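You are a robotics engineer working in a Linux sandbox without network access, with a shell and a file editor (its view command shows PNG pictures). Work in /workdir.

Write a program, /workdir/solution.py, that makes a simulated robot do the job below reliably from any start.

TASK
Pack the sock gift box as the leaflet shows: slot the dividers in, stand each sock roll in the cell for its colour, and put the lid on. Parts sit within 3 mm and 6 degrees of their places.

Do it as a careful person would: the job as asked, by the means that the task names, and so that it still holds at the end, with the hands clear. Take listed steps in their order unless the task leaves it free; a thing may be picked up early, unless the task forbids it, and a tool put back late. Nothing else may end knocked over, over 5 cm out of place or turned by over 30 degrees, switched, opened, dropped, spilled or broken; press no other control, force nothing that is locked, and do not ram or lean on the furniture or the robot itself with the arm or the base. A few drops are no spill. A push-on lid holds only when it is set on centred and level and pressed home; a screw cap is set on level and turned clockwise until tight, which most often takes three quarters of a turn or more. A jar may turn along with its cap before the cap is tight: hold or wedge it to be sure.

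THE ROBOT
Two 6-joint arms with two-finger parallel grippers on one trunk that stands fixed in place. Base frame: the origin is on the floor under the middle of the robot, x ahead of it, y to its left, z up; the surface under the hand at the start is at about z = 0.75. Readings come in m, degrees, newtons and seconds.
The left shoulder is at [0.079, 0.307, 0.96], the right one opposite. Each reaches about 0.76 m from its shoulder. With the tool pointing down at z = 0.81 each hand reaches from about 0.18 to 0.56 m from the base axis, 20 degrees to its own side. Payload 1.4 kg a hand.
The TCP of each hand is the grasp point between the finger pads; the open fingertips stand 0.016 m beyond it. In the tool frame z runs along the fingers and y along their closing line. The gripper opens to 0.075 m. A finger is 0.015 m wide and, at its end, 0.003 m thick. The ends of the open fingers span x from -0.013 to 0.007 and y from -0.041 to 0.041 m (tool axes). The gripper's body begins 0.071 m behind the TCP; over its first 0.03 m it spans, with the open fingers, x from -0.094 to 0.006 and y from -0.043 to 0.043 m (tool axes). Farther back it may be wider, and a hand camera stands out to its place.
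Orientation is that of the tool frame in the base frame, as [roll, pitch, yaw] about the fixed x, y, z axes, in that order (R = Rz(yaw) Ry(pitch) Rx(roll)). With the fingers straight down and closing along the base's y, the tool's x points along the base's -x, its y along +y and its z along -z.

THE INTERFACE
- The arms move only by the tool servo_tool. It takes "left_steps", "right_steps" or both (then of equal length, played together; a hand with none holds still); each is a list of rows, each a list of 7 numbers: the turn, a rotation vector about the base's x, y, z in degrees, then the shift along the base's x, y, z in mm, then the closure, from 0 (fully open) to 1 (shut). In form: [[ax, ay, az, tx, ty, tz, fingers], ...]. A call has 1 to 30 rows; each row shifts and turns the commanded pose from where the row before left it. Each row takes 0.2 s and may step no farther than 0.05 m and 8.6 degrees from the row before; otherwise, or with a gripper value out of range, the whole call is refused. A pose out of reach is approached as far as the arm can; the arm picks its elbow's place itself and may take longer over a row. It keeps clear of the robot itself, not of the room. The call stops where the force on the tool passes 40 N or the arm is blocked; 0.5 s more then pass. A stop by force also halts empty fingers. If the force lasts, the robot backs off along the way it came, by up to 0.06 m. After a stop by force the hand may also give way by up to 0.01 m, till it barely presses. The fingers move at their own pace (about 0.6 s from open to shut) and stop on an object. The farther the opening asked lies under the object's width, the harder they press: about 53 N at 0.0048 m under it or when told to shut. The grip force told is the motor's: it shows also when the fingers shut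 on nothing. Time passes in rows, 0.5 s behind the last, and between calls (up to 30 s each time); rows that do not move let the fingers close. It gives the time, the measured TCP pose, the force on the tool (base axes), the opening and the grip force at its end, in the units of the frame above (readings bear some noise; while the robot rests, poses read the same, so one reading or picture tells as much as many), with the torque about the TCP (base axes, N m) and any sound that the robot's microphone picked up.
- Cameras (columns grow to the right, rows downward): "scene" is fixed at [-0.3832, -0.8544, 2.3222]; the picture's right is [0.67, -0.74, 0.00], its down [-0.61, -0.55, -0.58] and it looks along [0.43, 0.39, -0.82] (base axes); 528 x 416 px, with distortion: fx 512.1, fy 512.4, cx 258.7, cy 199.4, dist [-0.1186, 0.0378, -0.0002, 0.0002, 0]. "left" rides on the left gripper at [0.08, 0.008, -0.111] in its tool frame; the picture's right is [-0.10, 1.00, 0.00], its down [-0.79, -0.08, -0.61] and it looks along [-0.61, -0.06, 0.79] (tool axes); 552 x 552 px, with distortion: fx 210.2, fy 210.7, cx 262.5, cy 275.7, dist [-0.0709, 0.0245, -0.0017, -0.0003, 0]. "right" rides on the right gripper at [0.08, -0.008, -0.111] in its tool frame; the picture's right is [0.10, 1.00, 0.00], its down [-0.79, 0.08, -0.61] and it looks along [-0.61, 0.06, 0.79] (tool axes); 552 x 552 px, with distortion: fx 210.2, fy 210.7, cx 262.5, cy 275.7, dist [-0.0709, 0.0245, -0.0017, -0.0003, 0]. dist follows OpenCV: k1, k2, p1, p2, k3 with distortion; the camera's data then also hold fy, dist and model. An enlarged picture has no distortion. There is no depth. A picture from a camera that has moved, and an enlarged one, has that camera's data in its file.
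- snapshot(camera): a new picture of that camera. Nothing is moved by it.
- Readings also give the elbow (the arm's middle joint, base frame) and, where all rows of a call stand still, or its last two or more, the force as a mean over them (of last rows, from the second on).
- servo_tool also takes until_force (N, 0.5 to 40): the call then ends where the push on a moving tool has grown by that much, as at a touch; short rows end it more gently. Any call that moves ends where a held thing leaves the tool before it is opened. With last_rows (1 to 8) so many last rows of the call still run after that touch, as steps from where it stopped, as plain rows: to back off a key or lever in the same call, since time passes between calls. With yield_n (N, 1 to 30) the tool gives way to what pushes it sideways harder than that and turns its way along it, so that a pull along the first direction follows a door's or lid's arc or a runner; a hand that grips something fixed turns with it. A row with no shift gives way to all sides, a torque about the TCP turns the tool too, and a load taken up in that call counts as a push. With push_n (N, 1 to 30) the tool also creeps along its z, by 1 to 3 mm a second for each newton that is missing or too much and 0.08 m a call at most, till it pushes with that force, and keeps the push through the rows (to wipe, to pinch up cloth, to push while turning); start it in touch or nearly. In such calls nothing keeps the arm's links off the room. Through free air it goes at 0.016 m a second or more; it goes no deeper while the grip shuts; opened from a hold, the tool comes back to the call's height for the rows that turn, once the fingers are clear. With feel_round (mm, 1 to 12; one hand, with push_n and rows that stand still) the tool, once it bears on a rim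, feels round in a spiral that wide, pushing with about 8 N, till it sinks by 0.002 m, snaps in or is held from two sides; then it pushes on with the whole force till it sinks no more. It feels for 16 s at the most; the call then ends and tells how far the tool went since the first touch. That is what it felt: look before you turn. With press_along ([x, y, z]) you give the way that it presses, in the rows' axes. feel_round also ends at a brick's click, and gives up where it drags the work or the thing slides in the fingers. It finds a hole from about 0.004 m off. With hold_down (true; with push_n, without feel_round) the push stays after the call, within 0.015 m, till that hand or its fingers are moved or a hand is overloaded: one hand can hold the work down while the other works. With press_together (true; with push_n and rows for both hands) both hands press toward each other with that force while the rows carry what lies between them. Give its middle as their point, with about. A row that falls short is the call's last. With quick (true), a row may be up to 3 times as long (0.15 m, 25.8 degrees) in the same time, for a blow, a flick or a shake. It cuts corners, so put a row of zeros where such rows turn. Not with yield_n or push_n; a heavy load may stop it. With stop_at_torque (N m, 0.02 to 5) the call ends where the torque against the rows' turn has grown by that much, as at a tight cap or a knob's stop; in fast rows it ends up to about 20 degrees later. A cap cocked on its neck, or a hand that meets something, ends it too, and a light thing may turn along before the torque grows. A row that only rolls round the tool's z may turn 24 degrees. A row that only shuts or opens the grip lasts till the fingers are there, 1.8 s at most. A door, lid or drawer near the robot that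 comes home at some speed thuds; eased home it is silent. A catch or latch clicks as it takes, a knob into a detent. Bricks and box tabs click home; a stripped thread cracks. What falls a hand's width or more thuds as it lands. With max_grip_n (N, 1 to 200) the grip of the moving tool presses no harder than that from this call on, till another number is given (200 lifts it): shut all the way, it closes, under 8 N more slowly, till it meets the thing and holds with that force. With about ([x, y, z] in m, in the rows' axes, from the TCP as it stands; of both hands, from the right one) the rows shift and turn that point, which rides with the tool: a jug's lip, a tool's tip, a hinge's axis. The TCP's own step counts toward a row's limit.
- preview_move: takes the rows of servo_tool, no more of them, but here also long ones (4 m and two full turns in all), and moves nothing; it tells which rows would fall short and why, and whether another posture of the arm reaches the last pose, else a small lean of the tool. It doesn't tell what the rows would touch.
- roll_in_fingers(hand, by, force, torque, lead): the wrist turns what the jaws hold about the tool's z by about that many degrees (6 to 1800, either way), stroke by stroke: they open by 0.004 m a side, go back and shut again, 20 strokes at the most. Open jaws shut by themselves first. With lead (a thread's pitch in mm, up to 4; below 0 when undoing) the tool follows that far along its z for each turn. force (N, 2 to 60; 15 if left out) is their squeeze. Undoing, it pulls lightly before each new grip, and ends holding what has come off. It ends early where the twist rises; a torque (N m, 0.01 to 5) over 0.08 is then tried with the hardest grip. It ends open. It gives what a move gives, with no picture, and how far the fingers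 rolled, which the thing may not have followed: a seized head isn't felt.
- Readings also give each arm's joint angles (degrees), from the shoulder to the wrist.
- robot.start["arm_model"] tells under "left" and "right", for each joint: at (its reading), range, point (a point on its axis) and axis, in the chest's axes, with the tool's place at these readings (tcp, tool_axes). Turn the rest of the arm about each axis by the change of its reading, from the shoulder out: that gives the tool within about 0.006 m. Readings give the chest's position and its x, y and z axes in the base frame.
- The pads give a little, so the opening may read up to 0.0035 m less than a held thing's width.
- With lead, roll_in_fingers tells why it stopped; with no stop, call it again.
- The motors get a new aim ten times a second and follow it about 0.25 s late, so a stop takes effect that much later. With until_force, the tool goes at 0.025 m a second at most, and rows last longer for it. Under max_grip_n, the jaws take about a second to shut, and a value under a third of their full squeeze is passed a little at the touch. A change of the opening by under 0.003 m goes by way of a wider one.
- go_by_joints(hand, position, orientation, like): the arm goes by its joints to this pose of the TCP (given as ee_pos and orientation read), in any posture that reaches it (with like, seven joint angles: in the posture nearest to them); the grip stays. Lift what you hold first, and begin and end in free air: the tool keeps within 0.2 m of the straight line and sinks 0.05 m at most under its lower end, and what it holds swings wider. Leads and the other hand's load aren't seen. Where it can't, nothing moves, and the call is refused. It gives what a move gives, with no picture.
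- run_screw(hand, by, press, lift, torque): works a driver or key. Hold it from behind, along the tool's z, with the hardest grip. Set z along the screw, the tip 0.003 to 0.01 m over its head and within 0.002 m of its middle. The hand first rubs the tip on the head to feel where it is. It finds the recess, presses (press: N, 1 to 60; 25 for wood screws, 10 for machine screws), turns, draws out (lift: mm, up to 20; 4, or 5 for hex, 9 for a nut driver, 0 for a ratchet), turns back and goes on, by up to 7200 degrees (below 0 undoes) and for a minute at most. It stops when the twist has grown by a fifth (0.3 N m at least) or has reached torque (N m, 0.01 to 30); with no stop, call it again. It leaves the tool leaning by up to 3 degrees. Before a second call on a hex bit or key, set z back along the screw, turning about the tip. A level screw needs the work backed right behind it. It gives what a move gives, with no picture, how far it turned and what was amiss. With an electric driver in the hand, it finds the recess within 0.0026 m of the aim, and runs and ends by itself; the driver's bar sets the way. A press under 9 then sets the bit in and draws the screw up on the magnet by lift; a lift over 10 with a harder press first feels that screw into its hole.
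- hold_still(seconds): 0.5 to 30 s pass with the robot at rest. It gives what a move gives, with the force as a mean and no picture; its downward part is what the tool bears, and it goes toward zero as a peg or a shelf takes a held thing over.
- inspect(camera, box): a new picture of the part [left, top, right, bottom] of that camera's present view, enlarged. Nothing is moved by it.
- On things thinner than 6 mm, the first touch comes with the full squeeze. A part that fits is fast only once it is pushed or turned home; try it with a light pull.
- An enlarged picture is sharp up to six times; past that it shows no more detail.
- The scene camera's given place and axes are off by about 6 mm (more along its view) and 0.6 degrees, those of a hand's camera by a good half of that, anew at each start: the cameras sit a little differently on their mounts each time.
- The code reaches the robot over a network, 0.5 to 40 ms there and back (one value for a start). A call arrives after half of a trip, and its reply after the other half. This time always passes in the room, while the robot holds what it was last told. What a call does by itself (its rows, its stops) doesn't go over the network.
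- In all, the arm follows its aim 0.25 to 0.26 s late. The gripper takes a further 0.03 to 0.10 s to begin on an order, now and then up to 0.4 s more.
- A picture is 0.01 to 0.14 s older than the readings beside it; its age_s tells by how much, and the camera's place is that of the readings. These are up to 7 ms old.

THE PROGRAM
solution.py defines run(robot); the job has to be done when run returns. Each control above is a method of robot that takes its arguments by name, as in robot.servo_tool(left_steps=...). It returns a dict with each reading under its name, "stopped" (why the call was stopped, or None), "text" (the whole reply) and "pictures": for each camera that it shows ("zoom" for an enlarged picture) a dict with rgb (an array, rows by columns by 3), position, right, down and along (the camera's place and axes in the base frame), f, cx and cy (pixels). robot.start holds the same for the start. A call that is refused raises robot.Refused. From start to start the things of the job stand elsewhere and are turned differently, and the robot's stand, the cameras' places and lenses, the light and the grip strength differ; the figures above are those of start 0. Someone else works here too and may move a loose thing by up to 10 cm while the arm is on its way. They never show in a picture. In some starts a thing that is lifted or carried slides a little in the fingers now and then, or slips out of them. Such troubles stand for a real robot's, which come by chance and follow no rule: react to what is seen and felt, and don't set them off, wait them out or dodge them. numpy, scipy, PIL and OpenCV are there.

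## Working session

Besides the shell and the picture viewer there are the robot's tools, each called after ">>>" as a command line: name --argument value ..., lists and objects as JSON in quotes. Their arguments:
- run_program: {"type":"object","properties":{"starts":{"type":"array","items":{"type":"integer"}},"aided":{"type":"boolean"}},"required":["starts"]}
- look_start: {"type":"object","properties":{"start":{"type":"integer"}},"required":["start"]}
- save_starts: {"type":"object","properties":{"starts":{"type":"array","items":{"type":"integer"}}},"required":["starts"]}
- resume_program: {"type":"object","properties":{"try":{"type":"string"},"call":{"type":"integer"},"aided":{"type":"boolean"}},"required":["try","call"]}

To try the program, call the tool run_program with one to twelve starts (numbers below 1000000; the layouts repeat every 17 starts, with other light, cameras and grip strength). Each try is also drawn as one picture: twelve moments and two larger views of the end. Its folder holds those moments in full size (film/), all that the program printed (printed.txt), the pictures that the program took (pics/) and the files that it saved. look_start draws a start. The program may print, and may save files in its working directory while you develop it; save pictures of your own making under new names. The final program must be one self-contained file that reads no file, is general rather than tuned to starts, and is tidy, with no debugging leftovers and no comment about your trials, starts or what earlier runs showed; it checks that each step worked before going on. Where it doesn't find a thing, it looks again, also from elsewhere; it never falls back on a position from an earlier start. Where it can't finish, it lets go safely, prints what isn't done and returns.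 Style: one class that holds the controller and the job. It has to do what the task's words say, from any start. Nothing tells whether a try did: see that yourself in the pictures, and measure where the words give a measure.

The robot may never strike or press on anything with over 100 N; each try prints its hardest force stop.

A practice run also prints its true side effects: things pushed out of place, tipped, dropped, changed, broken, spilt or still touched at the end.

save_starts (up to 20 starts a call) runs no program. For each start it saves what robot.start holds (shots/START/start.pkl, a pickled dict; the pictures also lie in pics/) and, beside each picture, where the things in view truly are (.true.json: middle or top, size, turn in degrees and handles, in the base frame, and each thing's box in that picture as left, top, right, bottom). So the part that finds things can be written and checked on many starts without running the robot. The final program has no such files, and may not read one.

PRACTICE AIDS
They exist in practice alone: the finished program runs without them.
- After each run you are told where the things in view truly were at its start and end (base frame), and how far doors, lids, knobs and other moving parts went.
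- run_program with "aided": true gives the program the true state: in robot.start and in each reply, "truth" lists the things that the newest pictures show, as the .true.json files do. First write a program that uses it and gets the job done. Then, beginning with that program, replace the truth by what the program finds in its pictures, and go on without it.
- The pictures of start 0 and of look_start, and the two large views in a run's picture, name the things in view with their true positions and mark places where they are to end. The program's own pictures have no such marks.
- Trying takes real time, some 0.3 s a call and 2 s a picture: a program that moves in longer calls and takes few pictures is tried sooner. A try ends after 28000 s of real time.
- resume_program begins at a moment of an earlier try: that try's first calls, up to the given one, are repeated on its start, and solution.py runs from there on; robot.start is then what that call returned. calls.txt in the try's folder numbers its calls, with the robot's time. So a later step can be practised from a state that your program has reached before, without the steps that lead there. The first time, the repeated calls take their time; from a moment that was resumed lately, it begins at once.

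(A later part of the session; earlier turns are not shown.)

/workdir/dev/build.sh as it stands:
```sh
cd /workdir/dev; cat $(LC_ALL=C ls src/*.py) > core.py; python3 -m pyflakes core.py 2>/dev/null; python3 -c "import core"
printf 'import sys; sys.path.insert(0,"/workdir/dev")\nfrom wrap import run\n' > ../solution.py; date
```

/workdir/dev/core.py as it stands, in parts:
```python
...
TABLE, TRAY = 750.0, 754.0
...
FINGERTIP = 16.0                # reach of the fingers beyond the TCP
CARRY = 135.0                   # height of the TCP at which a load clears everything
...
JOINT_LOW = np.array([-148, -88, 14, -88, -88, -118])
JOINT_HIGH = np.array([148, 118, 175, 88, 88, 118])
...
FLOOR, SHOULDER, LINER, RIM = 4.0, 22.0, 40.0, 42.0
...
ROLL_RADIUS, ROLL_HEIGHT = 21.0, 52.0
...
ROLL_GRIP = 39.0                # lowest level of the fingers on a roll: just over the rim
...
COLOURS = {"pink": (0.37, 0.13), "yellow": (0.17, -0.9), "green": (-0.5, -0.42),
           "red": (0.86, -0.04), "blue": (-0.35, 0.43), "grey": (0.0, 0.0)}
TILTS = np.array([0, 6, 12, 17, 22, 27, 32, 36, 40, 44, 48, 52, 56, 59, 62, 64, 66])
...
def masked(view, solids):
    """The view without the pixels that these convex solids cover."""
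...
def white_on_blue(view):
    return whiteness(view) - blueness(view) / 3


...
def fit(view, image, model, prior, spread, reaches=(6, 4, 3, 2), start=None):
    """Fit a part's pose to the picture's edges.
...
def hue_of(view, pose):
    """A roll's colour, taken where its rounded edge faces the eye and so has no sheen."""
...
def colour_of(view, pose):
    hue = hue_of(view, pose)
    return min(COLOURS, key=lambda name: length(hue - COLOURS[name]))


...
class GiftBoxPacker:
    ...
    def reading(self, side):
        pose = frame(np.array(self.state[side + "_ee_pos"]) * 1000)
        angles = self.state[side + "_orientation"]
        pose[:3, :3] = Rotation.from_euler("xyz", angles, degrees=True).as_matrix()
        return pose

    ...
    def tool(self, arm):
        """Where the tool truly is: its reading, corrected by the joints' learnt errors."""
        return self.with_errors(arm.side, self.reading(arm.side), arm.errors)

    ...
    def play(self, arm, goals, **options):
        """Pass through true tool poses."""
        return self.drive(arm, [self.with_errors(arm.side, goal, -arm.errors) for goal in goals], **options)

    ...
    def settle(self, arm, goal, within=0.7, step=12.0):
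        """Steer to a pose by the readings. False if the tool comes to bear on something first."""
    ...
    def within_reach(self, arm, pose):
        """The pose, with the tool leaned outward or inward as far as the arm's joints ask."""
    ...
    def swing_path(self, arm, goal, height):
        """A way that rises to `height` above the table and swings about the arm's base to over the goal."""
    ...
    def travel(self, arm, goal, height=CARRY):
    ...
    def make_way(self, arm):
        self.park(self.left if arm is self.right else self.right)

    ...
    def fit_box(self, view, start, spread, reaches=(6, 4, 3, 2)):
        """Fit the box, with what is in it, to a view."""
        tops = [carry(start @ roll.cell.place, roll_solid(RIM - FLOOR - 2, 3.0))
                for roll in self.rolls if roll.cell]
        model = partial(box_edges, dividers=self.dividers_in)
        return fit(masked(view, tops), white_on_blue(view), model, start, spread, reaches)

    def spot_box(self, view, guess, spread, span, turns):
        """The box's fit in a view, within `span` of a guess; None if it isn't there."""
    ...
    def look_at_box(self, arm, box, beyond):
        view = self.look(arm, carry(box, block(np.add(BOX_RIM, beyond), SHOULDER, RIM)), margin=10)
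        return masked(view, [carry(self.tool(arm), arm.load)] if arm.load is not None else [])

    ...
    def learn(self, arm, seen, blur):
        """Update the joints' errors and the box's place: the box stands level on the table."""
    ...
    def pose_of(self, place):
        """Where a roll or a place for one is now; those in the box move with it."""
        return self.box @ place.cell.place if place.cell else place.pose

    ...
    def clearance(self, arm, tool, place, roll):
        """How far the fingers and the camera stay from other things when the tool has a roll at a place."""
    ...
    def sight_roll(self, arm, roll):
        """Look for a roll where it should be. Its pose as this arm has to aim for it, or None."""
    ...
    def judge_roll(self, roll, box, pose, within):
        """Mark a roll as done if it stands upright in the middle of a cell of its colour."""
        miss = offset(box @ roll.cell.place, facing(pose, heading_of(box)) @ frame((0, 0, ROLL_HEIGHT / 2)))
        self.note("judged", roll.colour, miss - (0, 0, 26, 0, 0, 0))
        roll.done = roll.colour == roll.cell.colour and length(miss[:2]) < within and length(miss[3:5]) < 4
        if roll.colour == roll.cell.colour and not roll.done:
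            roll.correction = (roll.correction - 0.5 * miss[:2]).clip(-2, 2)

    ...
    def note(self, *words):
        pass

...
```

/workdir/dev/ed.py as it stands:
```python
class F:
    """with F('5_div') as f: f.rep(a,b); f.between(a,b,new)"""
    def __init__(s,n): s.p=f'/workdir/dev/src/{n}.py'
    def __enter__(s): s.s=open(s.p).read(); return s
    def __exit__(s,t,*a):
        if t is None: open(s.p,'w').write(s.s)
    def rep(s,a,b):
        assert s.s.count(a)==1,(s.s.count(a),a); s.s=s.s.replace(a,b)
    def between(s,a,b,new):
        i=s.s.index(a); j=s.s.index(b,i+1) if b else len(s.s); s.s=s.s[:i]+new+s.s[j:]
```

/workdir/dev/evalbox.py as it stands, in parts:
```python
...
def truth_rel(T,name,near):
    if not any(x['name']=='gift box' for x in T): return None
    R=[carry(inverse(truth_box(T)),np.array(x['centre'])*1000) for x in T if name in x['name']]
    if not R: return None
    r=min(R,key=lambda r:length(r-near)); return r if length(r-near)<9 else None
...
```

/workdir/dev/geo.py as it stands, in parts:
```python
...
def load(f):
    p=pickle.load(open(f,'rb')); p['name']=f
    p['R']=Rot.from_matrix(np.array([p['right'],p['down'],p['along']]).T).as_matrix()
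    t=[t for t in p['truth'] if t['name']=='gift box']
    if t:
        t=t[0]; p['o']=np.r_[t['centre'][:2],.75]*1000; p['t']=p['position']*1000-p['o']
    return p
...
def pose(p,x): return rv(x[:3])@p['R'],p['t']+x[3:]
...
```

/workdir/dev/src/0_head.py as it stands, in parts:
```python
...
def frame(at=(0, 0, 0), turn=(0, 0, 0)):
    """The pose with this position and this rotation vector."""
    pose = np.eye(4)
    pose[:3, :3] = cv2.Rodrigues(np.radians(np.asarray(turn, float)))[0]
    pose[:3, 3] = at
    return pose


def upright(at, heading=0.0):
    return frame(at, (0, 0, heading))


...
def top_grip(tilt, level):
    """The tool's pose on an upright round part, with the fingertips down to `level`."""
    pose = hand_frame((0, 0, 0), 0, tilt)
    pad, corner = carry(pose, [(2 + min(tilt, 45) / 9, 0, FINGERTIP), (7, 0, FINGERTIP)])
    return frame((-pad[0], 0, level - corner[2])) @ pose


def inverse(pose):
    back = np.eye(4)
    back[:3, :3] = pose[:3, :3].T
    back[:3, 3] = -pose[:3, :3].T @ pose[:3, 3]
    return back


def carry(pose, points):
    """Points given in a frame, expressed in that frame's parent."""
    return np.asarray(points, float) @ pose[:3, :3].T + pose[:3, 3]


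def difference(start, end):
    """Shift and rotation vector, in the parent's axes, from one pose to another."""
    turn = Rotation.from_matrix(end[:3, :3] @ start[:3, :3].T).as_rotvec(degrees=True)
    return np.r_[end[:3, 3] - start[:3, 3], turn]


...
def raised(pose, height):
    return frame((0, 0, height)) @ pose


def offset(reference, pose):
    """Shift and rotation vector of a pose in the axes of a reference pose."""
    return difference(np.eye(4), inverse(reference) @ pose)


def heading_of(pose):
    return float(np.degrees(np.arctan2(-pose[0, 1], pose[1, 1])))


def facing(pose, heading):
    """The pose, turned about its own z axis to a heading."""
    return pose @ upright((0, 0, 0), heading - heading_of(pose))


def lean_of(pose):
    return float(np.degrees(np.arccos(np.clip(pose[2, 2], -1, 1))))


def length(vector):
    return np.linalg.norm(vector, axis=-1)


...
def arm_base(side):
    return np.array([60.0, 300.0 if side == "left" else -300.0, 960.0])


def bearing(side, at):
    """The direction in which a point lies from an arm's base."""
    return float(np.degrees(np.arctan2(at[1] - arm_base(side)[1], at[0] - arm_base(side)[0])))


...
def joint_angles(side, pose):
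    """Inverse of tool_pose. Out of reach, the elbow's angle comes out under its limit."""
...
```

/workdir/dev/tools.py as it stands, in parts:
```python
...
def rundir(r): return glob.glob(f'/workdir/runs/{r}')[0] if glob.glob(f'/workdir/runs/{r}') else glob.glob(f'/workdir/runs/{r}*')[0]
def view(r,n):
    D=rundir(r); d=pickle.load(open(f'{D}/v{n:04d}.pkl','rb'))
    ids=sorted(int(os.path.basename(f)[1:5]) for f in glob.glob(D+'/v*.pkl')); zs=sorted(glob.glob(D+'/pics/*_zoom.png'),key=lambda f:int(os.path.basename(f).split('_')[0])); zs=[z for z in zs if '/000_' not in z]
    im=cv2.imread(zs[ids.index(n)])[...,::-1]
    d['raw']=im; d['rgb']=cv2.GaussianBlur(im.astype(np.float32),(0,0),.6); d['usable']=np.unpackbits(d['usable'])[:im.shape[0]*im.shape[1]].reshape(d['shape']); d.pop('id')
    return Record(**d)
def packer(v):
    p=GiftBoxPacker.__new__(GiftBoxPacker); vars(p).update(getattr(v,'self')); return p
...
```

>>> resume_program --try "013_start30" --call 672 --aided true

```text
start 30: the program ran to its end; ended at 705 s after 61 calls; force stops 0; side effects: none; picture: runs/015_start30/film.png
truly, at the start (base frame, m): gift box middle [0.49, -0.15, 0.771], turned -90.0 degrees; long divider middle [0.54, -0.465, 0.772], turned -90.0 degrees; long divider middle [0.58, -0.465, 0.772], turned -90.0 degrees; short divider middle [0.42, -0.465, 0.772], turned -90.0 degrees; short divider middle [0.46, -0.465, 0.772], turned -90.0 degrees; short divider middle [0.5, -0.465, 0.772], turned -90.0 degrees; pink sock roll middle [0.5, 0.063, 0.78], turned -90.0 degrees; yellow sock roll middle [0.429, 0.131, 0.78], turned -53.0 degrees; green sock roll middle [0.571, 0.199, 0.78], turned -16.0 degrees; red sock roll middle [0.497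, 0.251, 0.78], turned -108.0 degrees; blue sock roll middle [0.379, 0.366, 0.776], turned -115.0 degrees; grey sock roll middle [0.571, 0.063, 0.78], turned 95.0 degrees; grey sock roll middle [0.429, 0.063, 0.78], turned 132.0 degrees; blue sock roll middle [0.571, 0.267, 0.78], turned 169.0 degrees; red sock roll middle [0.429, 0.199, 0.78], turned -154.0 degrees; green sock roll middle [0.741, 0.009, 0.776], turned 110.0 degrees
truly, at the end (base frame, m): gift box middle [0.444, -0.103, 0.771], turned -90.0 degrees; long divider middle [0.419, -0.103, 0.772], turned 90.0 degrees; long divider middle [0.469, -0.103, 0.772], turned 90.0 degrees; short divider middle [0.444, -0.103, 0.772], turned 0.0 degrees; short divider middle [0.444, -0.052, 0.772], turned 0.0 degrees; short divider middle [0.444, -0.154, 0.772], turned 0.0 degrees; pink sock roll middle [0.494, -0.026, 0.78], turned -109.0 degrees; yellow sock roll middle [0.392, -0.128, 0.78], turned -70.0 degrees; green sock roll middle [0.494, -0.126, 0.78], turned -50.0 degrees; red sock roll middle [0.493, -0.18, 0.78], turned -149.0 degrees; blue sock roll middle [0.443, -0.179, 0.78], turned -169.0 degrees; grey sock roll middle [0.443, -0.076, 0.78], turned 75.0 degrees; grey sock roll middle [0.443, -0.127, 0.78], turned 118.0 degrees; blue sock roll middle [0.571, 0.267, 0.78], turned 169.0 degrees; red sock roll middle [0.429, 0.199, 0.78], turned -154.0 degrees; green sock roll middle [0.741, 0.009, 0.776], turned 110.0 degrees
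```

>>> resume_program --try "013_start19" --call 837 --aided true

```text
start 19: the program ran to its end; ended at 921 s after 80 calls; force stops 0; side effects: none; picture: runs/016_start19/film.png
truly, at the start (base frame, m): gift box middle [0.49, -0.1, 0.771], turned -90.0 degrees; long divider middle [0.54, -0.415, 0.772], turned -90.0 degrees; long divider middle [0.58, -0.415, 0.772], turned -90.0 degrees; short divider middle [0.42, -0.415, 0.772], turned -90.0 degrees; short divider middle [0.46, -0.415, 0.772], turned -90.0 degrees; short divider middle [0.5, -0.415, 0.772], turned -90.0 degrees; pink sock roll middle [0.5, 0.113, 0.78], turned -90.0 degrees; yellow sock roll middle [0.434, 0.423, 0.776], turned -87.0 degrees; green sock roll middle [0.571, 0.249, 0.78], turned -16.0 degrees; red sock roll middle [0.417, 0.287, 0.781], turned -157.0 degrees; blue sock roll middle [0.5, 0.249, 0.78], turned 58.0 degrees; grey sock roll middle [0.743, 0.061, 0.776], turned -64.0 degrees; grey sock roll middle [0.429, 0.113, 0.78], turned 132.0 degrees; blue sock roll middle [0.571, 0.317, 0.78], turned 169.0 degrees; red sock roll middle [0.552, 0.388, 0.776], turned -56.0 degrees; green sock roll middle [0.5, 0.181, 0.78], turned -117.0 degrees
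truly, at the end (base frame, m): gift box middle [0.489, -0.102, 0.771], turned -89.0 degrees; long divider middle [0.463, -0.102, 0.772], turned 91.0 degrees; long divider middle [0.514, -0.102, 0.772], turned 91.0 degrees; short divider middle [0.488, -0.102, 0.772], turned 1.0 degrees; short divider middle [0.489, -0.153, 0.772], turned 1.0 degrees; short divider middle [0.488, -0.051, 0.772], turned -179.0 degrees; pink sock roll middle [0.537, -0.024, 0.78], turned -111.0 degrees; yellow sock roll middle [0.54, -0.074, 0.78], turned -152.0 degrees; green sock roll middle [0.435, -0.076, 0.78], turned -65.0 degrees; red sock roll middle [0.539, -0.18, 0.78], turned 168.0 degrees; blue sock roll middle [0.49, -0.178, 0.78], turned 17.0 degrees; grey sock roll middle [0.743, 0.061, 0.776], turned -64.0 degrees; grey sock roll middle [0.488, -0.13, 0.78], turned 128.0 degrees; blue sock roll middle [0.488, -0.025, 0.78], turned 131.0 degrees; red sock roll middle [0.438, -0.027, 0.78], turned -106.0 degrees; green sock roll middle [0.539, -0.126, 0.78], turned -143.0 degrees
```

```bash
cd /workdir/dev; for r in 015_start30 016_start19; do ./lg $r | sed 's/left hand out of reach,approached as far as the arm can//' | cut -c1-120 | awk 'NR==1 || NR%2==0'; done
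```

```text
#3 seen [731.4 7.7 747.6] mount [80.2 10.2 -108.1] 
#9 70 cam z 34.13 sup 0.95 tcp 71.59 lag 1.64 [-0.7,0.7,0.0] [563.6 89.] 
#15 70 cam z 28.65 sup 0.97 tcp 67.27 lag 3.24 [-0.8,-0.8,0.3] [565. 88.8] 
#21 70 cam z 22.28 sup 0.98 tcp 60.46 lag 2.54 [-1.2,-0.3,0.3] [564.4 88.8] 
#27 70 cam z 20.5 sup 0.98 tcp 59.09 lag 6.84 [-2.8,0.9,2.7] [565.7 88.3] 
#33 70 cam z 20.57 sup 0.97 tcp 59.17 lag 12.64 [-2.0,0.6,5.6] [565.5 87.9] 
#42 78 cam z 31.18 sup 0.98 tcp 86.63 lag 1.02 [-1.1,0.2,0.4] [568.6 86.6] 
#48 78 cam z 25.43 sup 0.98 tcp 81.32 lag 1.82 [-0.9,-0.3,1.4] [569.3 86.5] 
#54 78 cam z 23.5 sup 0.98 tcp 79.99 lag 6.12 [-2.2,1.4,2.5] [569.9 86.1] 
#60 78 cam z 23.51 sup 0.98 tcp 79.97 lag 11.62 [-4.8,1.8,4.4] [570.2 86.5] 
#3 seen [754.8 58.4 750.1] mount [89.2 8.9 -113.6] 
#8 70 cam z 32.87 sup 0.95 tcp 78.19 lag 2.63 [-1.5,-0.2,0.8] [575.9 130.7] 
#14 70 cam z 28.25 sup 0.9 tcp 72.89 lag 3.73 [-0.6,1.0,0.5] [574.5 130.2] 
#20 70 cam z 21.34 sup 0.97 tcp 66.44 lag 3.03 [-0.6,0.8,0.0] [574.6 128.8] 
#26 70 cam z 16.41 sup 0.95 tcp 61.74 lag 4.13 [-0.4,0.4,0.5] [574.2 129.8] 
#32 70 cam z 13.13 sup 0.9 tcp 57.98 lag 6.23 [-2.3,1.0,2.4] [573.3 129.9] 
#46 78 cam z 35.85 sup 0.87 tcp 99.86 lag -1.24 [0.3,0.4,0.2] [580. 127.6] 
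#52 78 cam z 34.53 sup 0.93 tcp 98.97 lag 3.36 [-0.3,-0.4,0.8] [580.7 127.7] 
#58 78 cam z 30.36 sup 0.92 tcp 93.9 lag 4.36 [-0.6,-0.3,0.6] [579.4 128.4] 
#64 78 cam z 20.8 sup 0.95 tcp 84.12 lag 0.86 [-0.1,0.1,1.0] [579.2 128.] 
#70 78 cam z 15.28 sup 0.93 tcp 78.6 lag 1.26 [-0.1,0.6,0.7] [579.4 127.8] 
#76 78 cam z 15.0 sup 0.93 tcp 78.78 lag 7.06 [-2.0,1.0,3.2] [580.2 127.4] 
END 80 calls 921.1 s; real 80 
```

```bash
cd /workdir/dev
cat > t.py <<'EOF'
from tools import *
from evalbox import *
O=pickle.load(open('/tmp/sr.pkl','rb')); H={}; D=[]
for o in O:
    for x,h in zip(o.R,o.hue):
        T=[t for t in o.truth if 'roll' in t['name'] and length(np.array(t['centre'][:2])*1000-x.pose[:2,3])<20]
        if T: H.setdefault(T[0]['name'].split()[0],[]).append(h)
        ray=carry(x.pose,(0,0,52))-o.eye
        if x.support>.95: D.append((length(carry(x.top.pose,(0,0,52))-o.eye)/length(ray),np.degrees(np.arcsin(-ray[2]/length(ray))),length(ray)))
for c,h in H.items():
    h=np.array(h); print(c,len(h),h.mean(0),h.min(0),h.max(0),COLOURS[c],'wrong',sum(min(COLOURS,key=lambda n:length(q-COLOURS[n]))!=c for q in h))
D=np.array(D)
for lo in (10,20,30,40,50): m=(D[:,1]>lo)&(D[:,1]<lo+10); m.any() and print(lo,m.sum(),'%.4f %.4f'%(D[m,0].mean(),D[m,0].std()))
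EOF
python3 t.py
```

```text
red 270 [ 0.93 -0.06] [ 0.83 -0.15] [1.02 0.01] (0.86, -0.04) wrong 0
green 232 [-0.53 -0.48] [-0.64 -0.56] [-0.45 -0.4 ] (-0.5, -0.42) wrong 0
pink 92 [0.45 0.1 ] [0.35 0.04] [0.52 0.21] (0.37, 0.13) wrong 0
blue 310 [-0.4  0.4] [-0.49  0.33] [-0.32  0.52] (-0.35, 0.43) wrong 0
yellow 128 [ 0.2  -0.97] [ 0.1  -1.07] [ 0.29 -0.89] (0.17, -0.9) wrong 0
grey 277 [ 0. -0.] [-0.09 -0.07] [0.07 0.09] (0.0, 0.0) wrong 0
10 4 1.0124 0.0089
20 61 1.0192 0.0162
30 27 1.0107 0.0064
40 56 1.0070 0.0061
50 15 1.0023 0.0019
```

```bash
cd /workdir/dev; cat > t.py <<'EOF'
from tools import *
from evalbox import *
from multiprocessing import Pool
O={(o.r,o.n):o for o in pickle.load(open('/tmp/sr.pkl','rb'))}
def one(s):
    r=f'013_start{s}'; L=open(rundir(r)+'/log.txt').read(); bx=[int(n) for n in re.findall(r'^#(\d+) box',L,re.M)]; ck=[int(n) for n in re.findall(r'^#(\d+) >> check_rolls',L,re.M)]; B={}; E=[]
    for n in map(int,re.findall(r'^#(\d+) judged',L,re.M)):
        if (r,n) not in O or not O[r,n].R: continue
        b=[k for k in bx if k<n][-1]
        if b not in B: v=view(r,b); p=packer(v); B[b]=p.spot_box(v,p.box,(8,8,4,1.5,1.5,3),12,(-2,0,2))
        if B[b] is None: continue
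        o=O[r,n]; x=o.R[0]; I=inverse(B[b].pose); t=truth_rel(o.truth,'roll',carry(I@x.pose,(0,0,26)))
        if t is None: continue
        eye=carry(I,o.eye); top=carry(I@x.pose,(0,0,52)); ray=top-eye; lev=eye+ray*(56-eye[2])/ray[2]; U=upright((0,0,0),-np.degrees(np.arctan2(ray[1],ray[0])))[:3,:3]
        E.append(Record(s=s,n=n,chk=any(0<b-c<5 for c in ck),el=np.degrees(np.arcsin(-ray[2]/length(ray))),sup=x.support,free=U@(carry(I@x.pose,(0,0,26))-t),lev=U@(lev-(0,0,26)-t),levb=lev-(0,0,26)-t,lean=lean_of(I@x.pose),bs=B[b].support,bd=B[b].doubt))
    return E
E=sum(Pool(2).map(one,(19,21,23,24,30,32,33)),[]); pickle.dump(E,open('/tmp/j.pkl','wb'))
for chk in (0,1):
  for lo,hi in ((0,25),(25,35),(35,45),(45,55),(55,90)):
    F=[e for e in E if e.chk==chk and lo<e.el<=hi]
    if F: print(chk,lo,len(F),'free',np.mean([e.free for e in F],0),np.std([e.free for e in F],0),'lev',np.mean([e.lev for e in F],0)[:2],np.std([e.lev for e in F],0)[:2],'lean',np.percentile([e.lean for e in F],[50,100]),'sup',np.percentile([e.sup for e in F],[0,50]))
EOF
python3 t.py
```

```text
0 0 1 free [-3.13  0.67  0.53] [0. 0. 0.] lev [-1.53  0.73] [0. 0.] lean [0.93 0.93] sup [0.6 0.6]
0 25 18 free [ 0.42 -0.17 -0.67] [1.23 0.5  0.77] lev [-0.72 -0.14] [1.01 0.48] lean [0.46 1.48] sup [0.53 0.77]
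0 35 46 free [ 0.68 -0.07 -0.96] [1.03 0.8  0.86] lev [-0.56 -0.04] [0.7  0.75] lean [0.51 2.29] sup [0.53 0.77]
0 45 27 free [ 0.59  0.07 -0.79] [0.76 0.47 0.62] lev [-0.04  0.03] [0.71 0.45] lean [0.34 2.56] sup [0.55 0.81]
0 55 1 free [-0.18 -0.65 -1.29] [0. 0. 0.] lev [-0.58 -0.78] [0. 0.] lean [0.6 0.6] sup [0.91 0.91]
1 45 30 free [ 0.36  0.07 -1.33] [0.81 0.52 0.6 ] lev [-0.66 -0.02] [0.99 0.52] lean [0.31 0.86] sup [0.76 0.84]
1 55 86 free [ 0.14  0.02 -1.17] [0.6  0.53 0.58] lev [-0.22 -0.01] [0.73 0.52] lean [0.43 1.28] sup [0.82 0.91]
```

```bash
cd /workdir/dev; cat > e.py <<'EOF'
from ed import F
with F('0_head') as f:
    f.between('COLOURS = {','TILTS =','''COLOURS = {"pink": (0.45, 0.1), "yellow": (0.2, -0.97), "green": (-0.53, -0.48),
           "red": (0.93, -0.06), "blue": (-0.4, 0.4), "grey": (0.0, 0.0)}

''')
    f.rep("64, 66])","64, 66, 67])")
    f.rep("PLATFORM =","CAMERA = (84.0, 8.0, -115.0)    # middle of the left camera's housing, in the tool's frame\nPLATFORM =")
    f.s=f.s.rstrip()+'''


def stretch_left(side, pose):
    """How much farther than to this pose an arm can stretch; below 0 if it can't get there."""
    bend = joint_angles(side, pose)[2] - JOINT_LOW[2]
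    return 0.0196 * bend * abs(bend)


def drawn_in(side, pose, spare):
    """The pose, drawn toward the arm's base until the arm has this much stretch left."""
    outward = carry(pose, (-44, 0, -166)) - arm_base(side)
    return frame(outward / length(outward) * min(stretch_left(side, pose) - spare, 0)) @ pose


'''
with F('2b_rollsight') as f:
    f.rep(", support=whole.support, top=top))","))")
    f.rep("def hue_of(view, pose):","def colour_of(view, pose):")
    f.between("    return np.array([red - green","def spot_rolls",'''    return min(COLOURS, key=lambda name: length(np.subtract(COLOURS[name], (red - green, blue - green))))


''')
with F('3_motion') as f:
    f.rep("""        return min((read - JOINT_LOW).min(), (JOINT_HIGH - read).min(),
                   (joints[:, 2].min() - JOINT_LOW[2]) / 3, (folded - 98) / 3)""",
"""        return min(np.delete(read - JOINT_LOW, 2, axis=1).min(), (JOINT_HIGH - read).min(),
                   min(stretch_left(arm.side, pose) for pose in poses) / 2.5, (folded - 98) / 3)""")
    f.rep("""        for command in commands:
""","""        for command in commands:
            command = drawn_in(arm.side, command, 1.5)
""")
    f.between("    def travel(","    def set_jaws",'''    def travel(self, arm, goal, height=CARRY):
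        for _ in range(3):
            rest = 2 if stretch_left(arm.side, goal) > 40 else 5
            arrived = self.play(arm, [*self.swing_path(arm, goal, height), goal], stride=46.0, rest=rest)
            arm.command[2, 3] = max(arm.command[2, 3], self.reading(arm.side)[2, 3] - 5)
            if arrived or length(difference(self.tool(arm), goal)) < 20:
                return
            height += 30 * bool(self.state["stopped"])
            goal = self.within_reach(arm, goal)
        raise RuntimeError(f"the {arm.side} arm can't get to where it has to")

''')
with F('4_sight') as f:
    f.rep("needed = 30 if","needed = 24 if")
    f.between("        found = self.fit_box(self.look_at_box(arm, box, 4)","    def learn(",'''        found = self.spot_box(self.look_at_box(arm, box, 4), box, (4, 4, 3, 1, 1, 1.5), 6, (0,))
        return None if found is None or length(offset(box, found.pose)[:2]) > 6 else found.pose

''')
with F('6_rolls') as f:
    f.rep("""        points = carry(tool, [arm.mount[:3, 3], *fingers])
        gaps = [points[:, 2] - TABLE, ""","""        points = carry(tool, [np.multiply(CAMERA, (1, 1 if arm is self.left else -1, 1)), *fingers])
        gaps = [carry(inverse(self.pose_of(place)), points)[:, 2], """)
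    f.between("    def rate_grips(","    def next_move",'''    def rate_grip(self, arm, place, roll, tilt, heading):
        """How comfortably an arm gets at a roll at a place. The flattest grips may fall a little short."""
        pose, grip = facing(self.pose_of(place), heading), top_grip(tilt, ROLL_GRIP)
        short = pose @ frame((np.interp(tilt, (62, 67), (0, -16)), 0, 0)) @ grip
        slack = self.slack(arm, short, raised(short, 45)) - 2
        return slack if slack < -3 else min(slack, self.clearance(arm, pose @ grip, place, roll) - 1, 4)

    def rate_grips(self, arm, place, roll):
        """For each tilt, the best rating of a grip on a roll at a place, and its heading."""
        ratings = np.full((len(TILTS), 2), -np.inf)
        for (k, tilt), turn in product(enumerate(TILTS), (0, 10, -10, 22, -22, 35, -35, 50, -50, 70, -70)):
            heading = bearing(arm.side, self.pose_of(place)[:, 3]) + turn
            ease = self.rate_grip(arm, place, roll, tilt, heading) if ratings[k, 0] < 3.3 else 0
            if ease > 0 and ease - abs(turn) / 100 > ratings[k, 0]:
                ratings[k] = ease - abs(turn) / 100, heading
        return ratings

''')
    f.between("        grip, hover = top_grip(move.tilt","        along, _, up, _, pitch",'''        grip, pose = top_grip(move.tilt, ROLL_GRIP), self.pose_of(roll)
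        hover = max(38, ROLL_HEIGHT + 34 - (grip @ arm.mount)[2, 3])
        self.make_way(arm)
        arm.width = 2 * ROLL_RADIUS + (8 if roll.cell else 12)
        self.travel(arm, drawn_in(arm.side, raised(facing(pose, move.take) @ grip, hover + 12), 12))
        for attempt in range(6):
            before, pose = pose, self.sight_roll(arm, roll)
            if pose is None or not roll.cell and self.rate_grip(arm, roll, roll, move.tilt, move.take) < -2.5:
                return None
            self.note("hover", difference(facing(before, 0), facing(pose, 0)))
            goal = facing(pose, move.take) @ grip
            if attempt and length(pose[:3, 3] - before[:3, 3]) < 3:
                break
            self.settle(arm, drawn_in(arm.side, raised(goal, hover), 7), 1.5)
        if not self.settle(arm, drawn_in(arm.side, goal, 2.5)):
            return None
''')
    f.rep("""            aim = place @ inverse(held)
""","""            too_deep = max(RIM - FLOOR - 1 - carry(inverse(held), (7, 0, FINGERTIP))[2], 0) if cell else 0
            aim = raised(place, too_deep) @ inverse(held)
""")
    f.between("    def judge_roll(","    def carry_roll",'''    def judge_roll(self, arm, roll, box, pose, within):
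        """Mark a roll as done if it stands upright in the middle of a cell of its colour."""
        miss = offset(box @ raised(roll.cell.place, ROLL_HEIGHT / 2),
                      facing(pose, heading_of(box)) @ frame((0, 0, ROLL_HEIGHT / 2)))
        ray = offset(box @ raised(roll.cell.place, ROLL_HEIGHT), self.tool(arm) @ arm.mount)
        miss[:2] -= 0.4 * miss[2] * ray[:2] / ray[2]  # a wrong height comes in part from a wrong distance
        self.note("judged", roll.colour, miss)
        stands = length(miss[:2]) < within and miss[2] < 3 and length(miss[3:5]) < 4
        roll.done = stands and roll.colour == roll.cell.colour
        if roll.colour == roll.cell.colour and not stands:
            roll.correction = (roll.correction - 0.5 * miss[:2]).clip(-2, 2)

''')
    f.rep("self.judge_roll(roll, box, pose, 2.3)","self.judge_roll(arm, roll, box, pose, 2.3)")
    f.rep("self.judge_roll(roll, box, pose, 2.5)","self.judge_roll(self.right, roll, box, pose, 2.4)")
with F('7_lid') as f:
    f.between("            box = fit(masked(view, [carry(lid, solid)])","            self.note(\"under\"",'''            under = partial(fit, masked(view, [carry(lid, solid)]), white_on_blue(view), box_outline, scene.box,
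                            (3, 3, 0.05, 0.05, 0.05, 1))
            box = under((3, 2))
            box = box if box.support > 0.8 else max(box, under((9, 6, 4, 3, 2)), key=weight_of)
''')
EOF
python3 e.py; bash build.sh; time python3 plansim.py 0 2 6 7 8 13 & python3 plansim.py 1 3 11 14 16 ; wait
```

```text
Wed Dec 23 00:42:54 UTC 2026
1 [ 390. -200.] 10 2s R32(3) R27(4) R22(3) L44(3) L40(3) R22(3) L32(4) L27(4) L22(4) L32(4)
3 [490. -50.] 10 2s L44(3) L36(3) L36(3) L32(4) L36(3) L27(4) R22(4) L22(4) L22(4) L27(4)
11 [ 490. -100.] 10 2s L52(3) L44(3) L44(3) L36(3) L36(3) R22(3) L52(3) L22(4) L22(4) L36(3)
14 [340.   0.] 10 2s L22(4) L22(4) L27(4) L22(4) L17(4) L36(3) L22(4) L22(4) L22(4) L22(3)
16 [340. -50.] 10 2s L22(4) L22(4) L22(4) L22(4) L32(4) L17(4) R22(4) L22(4) L27(4) L36(3)
0 [ 390. -200.] 10 2s R48(3) R22(4) R22(3) R22(4) L40(3) L36(3) L32(4) L27(4) L48(3) L32(4)
2 [ 490. -100.] 10 3s L52(3) L44(3) L44(3) L36(3) L36(3) R22(3) L64gre>c(2) L36(3) L22(4) L22(4) L36(3)
6 [ 490. -150.] 10 2s R52(2) L52(3) L52(3) L44(3) L44(3) L44(3) R22(3) L27(4) L27(4) L64(2)
7 [340.   0.] 10 2s L22(4) L22(4) L27(4) L36(3) L17(3) L36(3) L22(4) L22(4) L22(4) L22(3)
8 [ 440. -150.] 10 2s R36(3) L44(3) L44(3) R22(4) R22(3) R22(3) L59(3) L22(4) L27(4) L36(3)
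13 [ 490. -150.] 10 4s R40(3) L52(3) L52(3) R27(4) L44(3) L44(3) R22(3) L27(4) L22(4) L66gre>c(1) L36(3)
real	0m15.580s
user	0m15.416s
sys	0m0.047s
```

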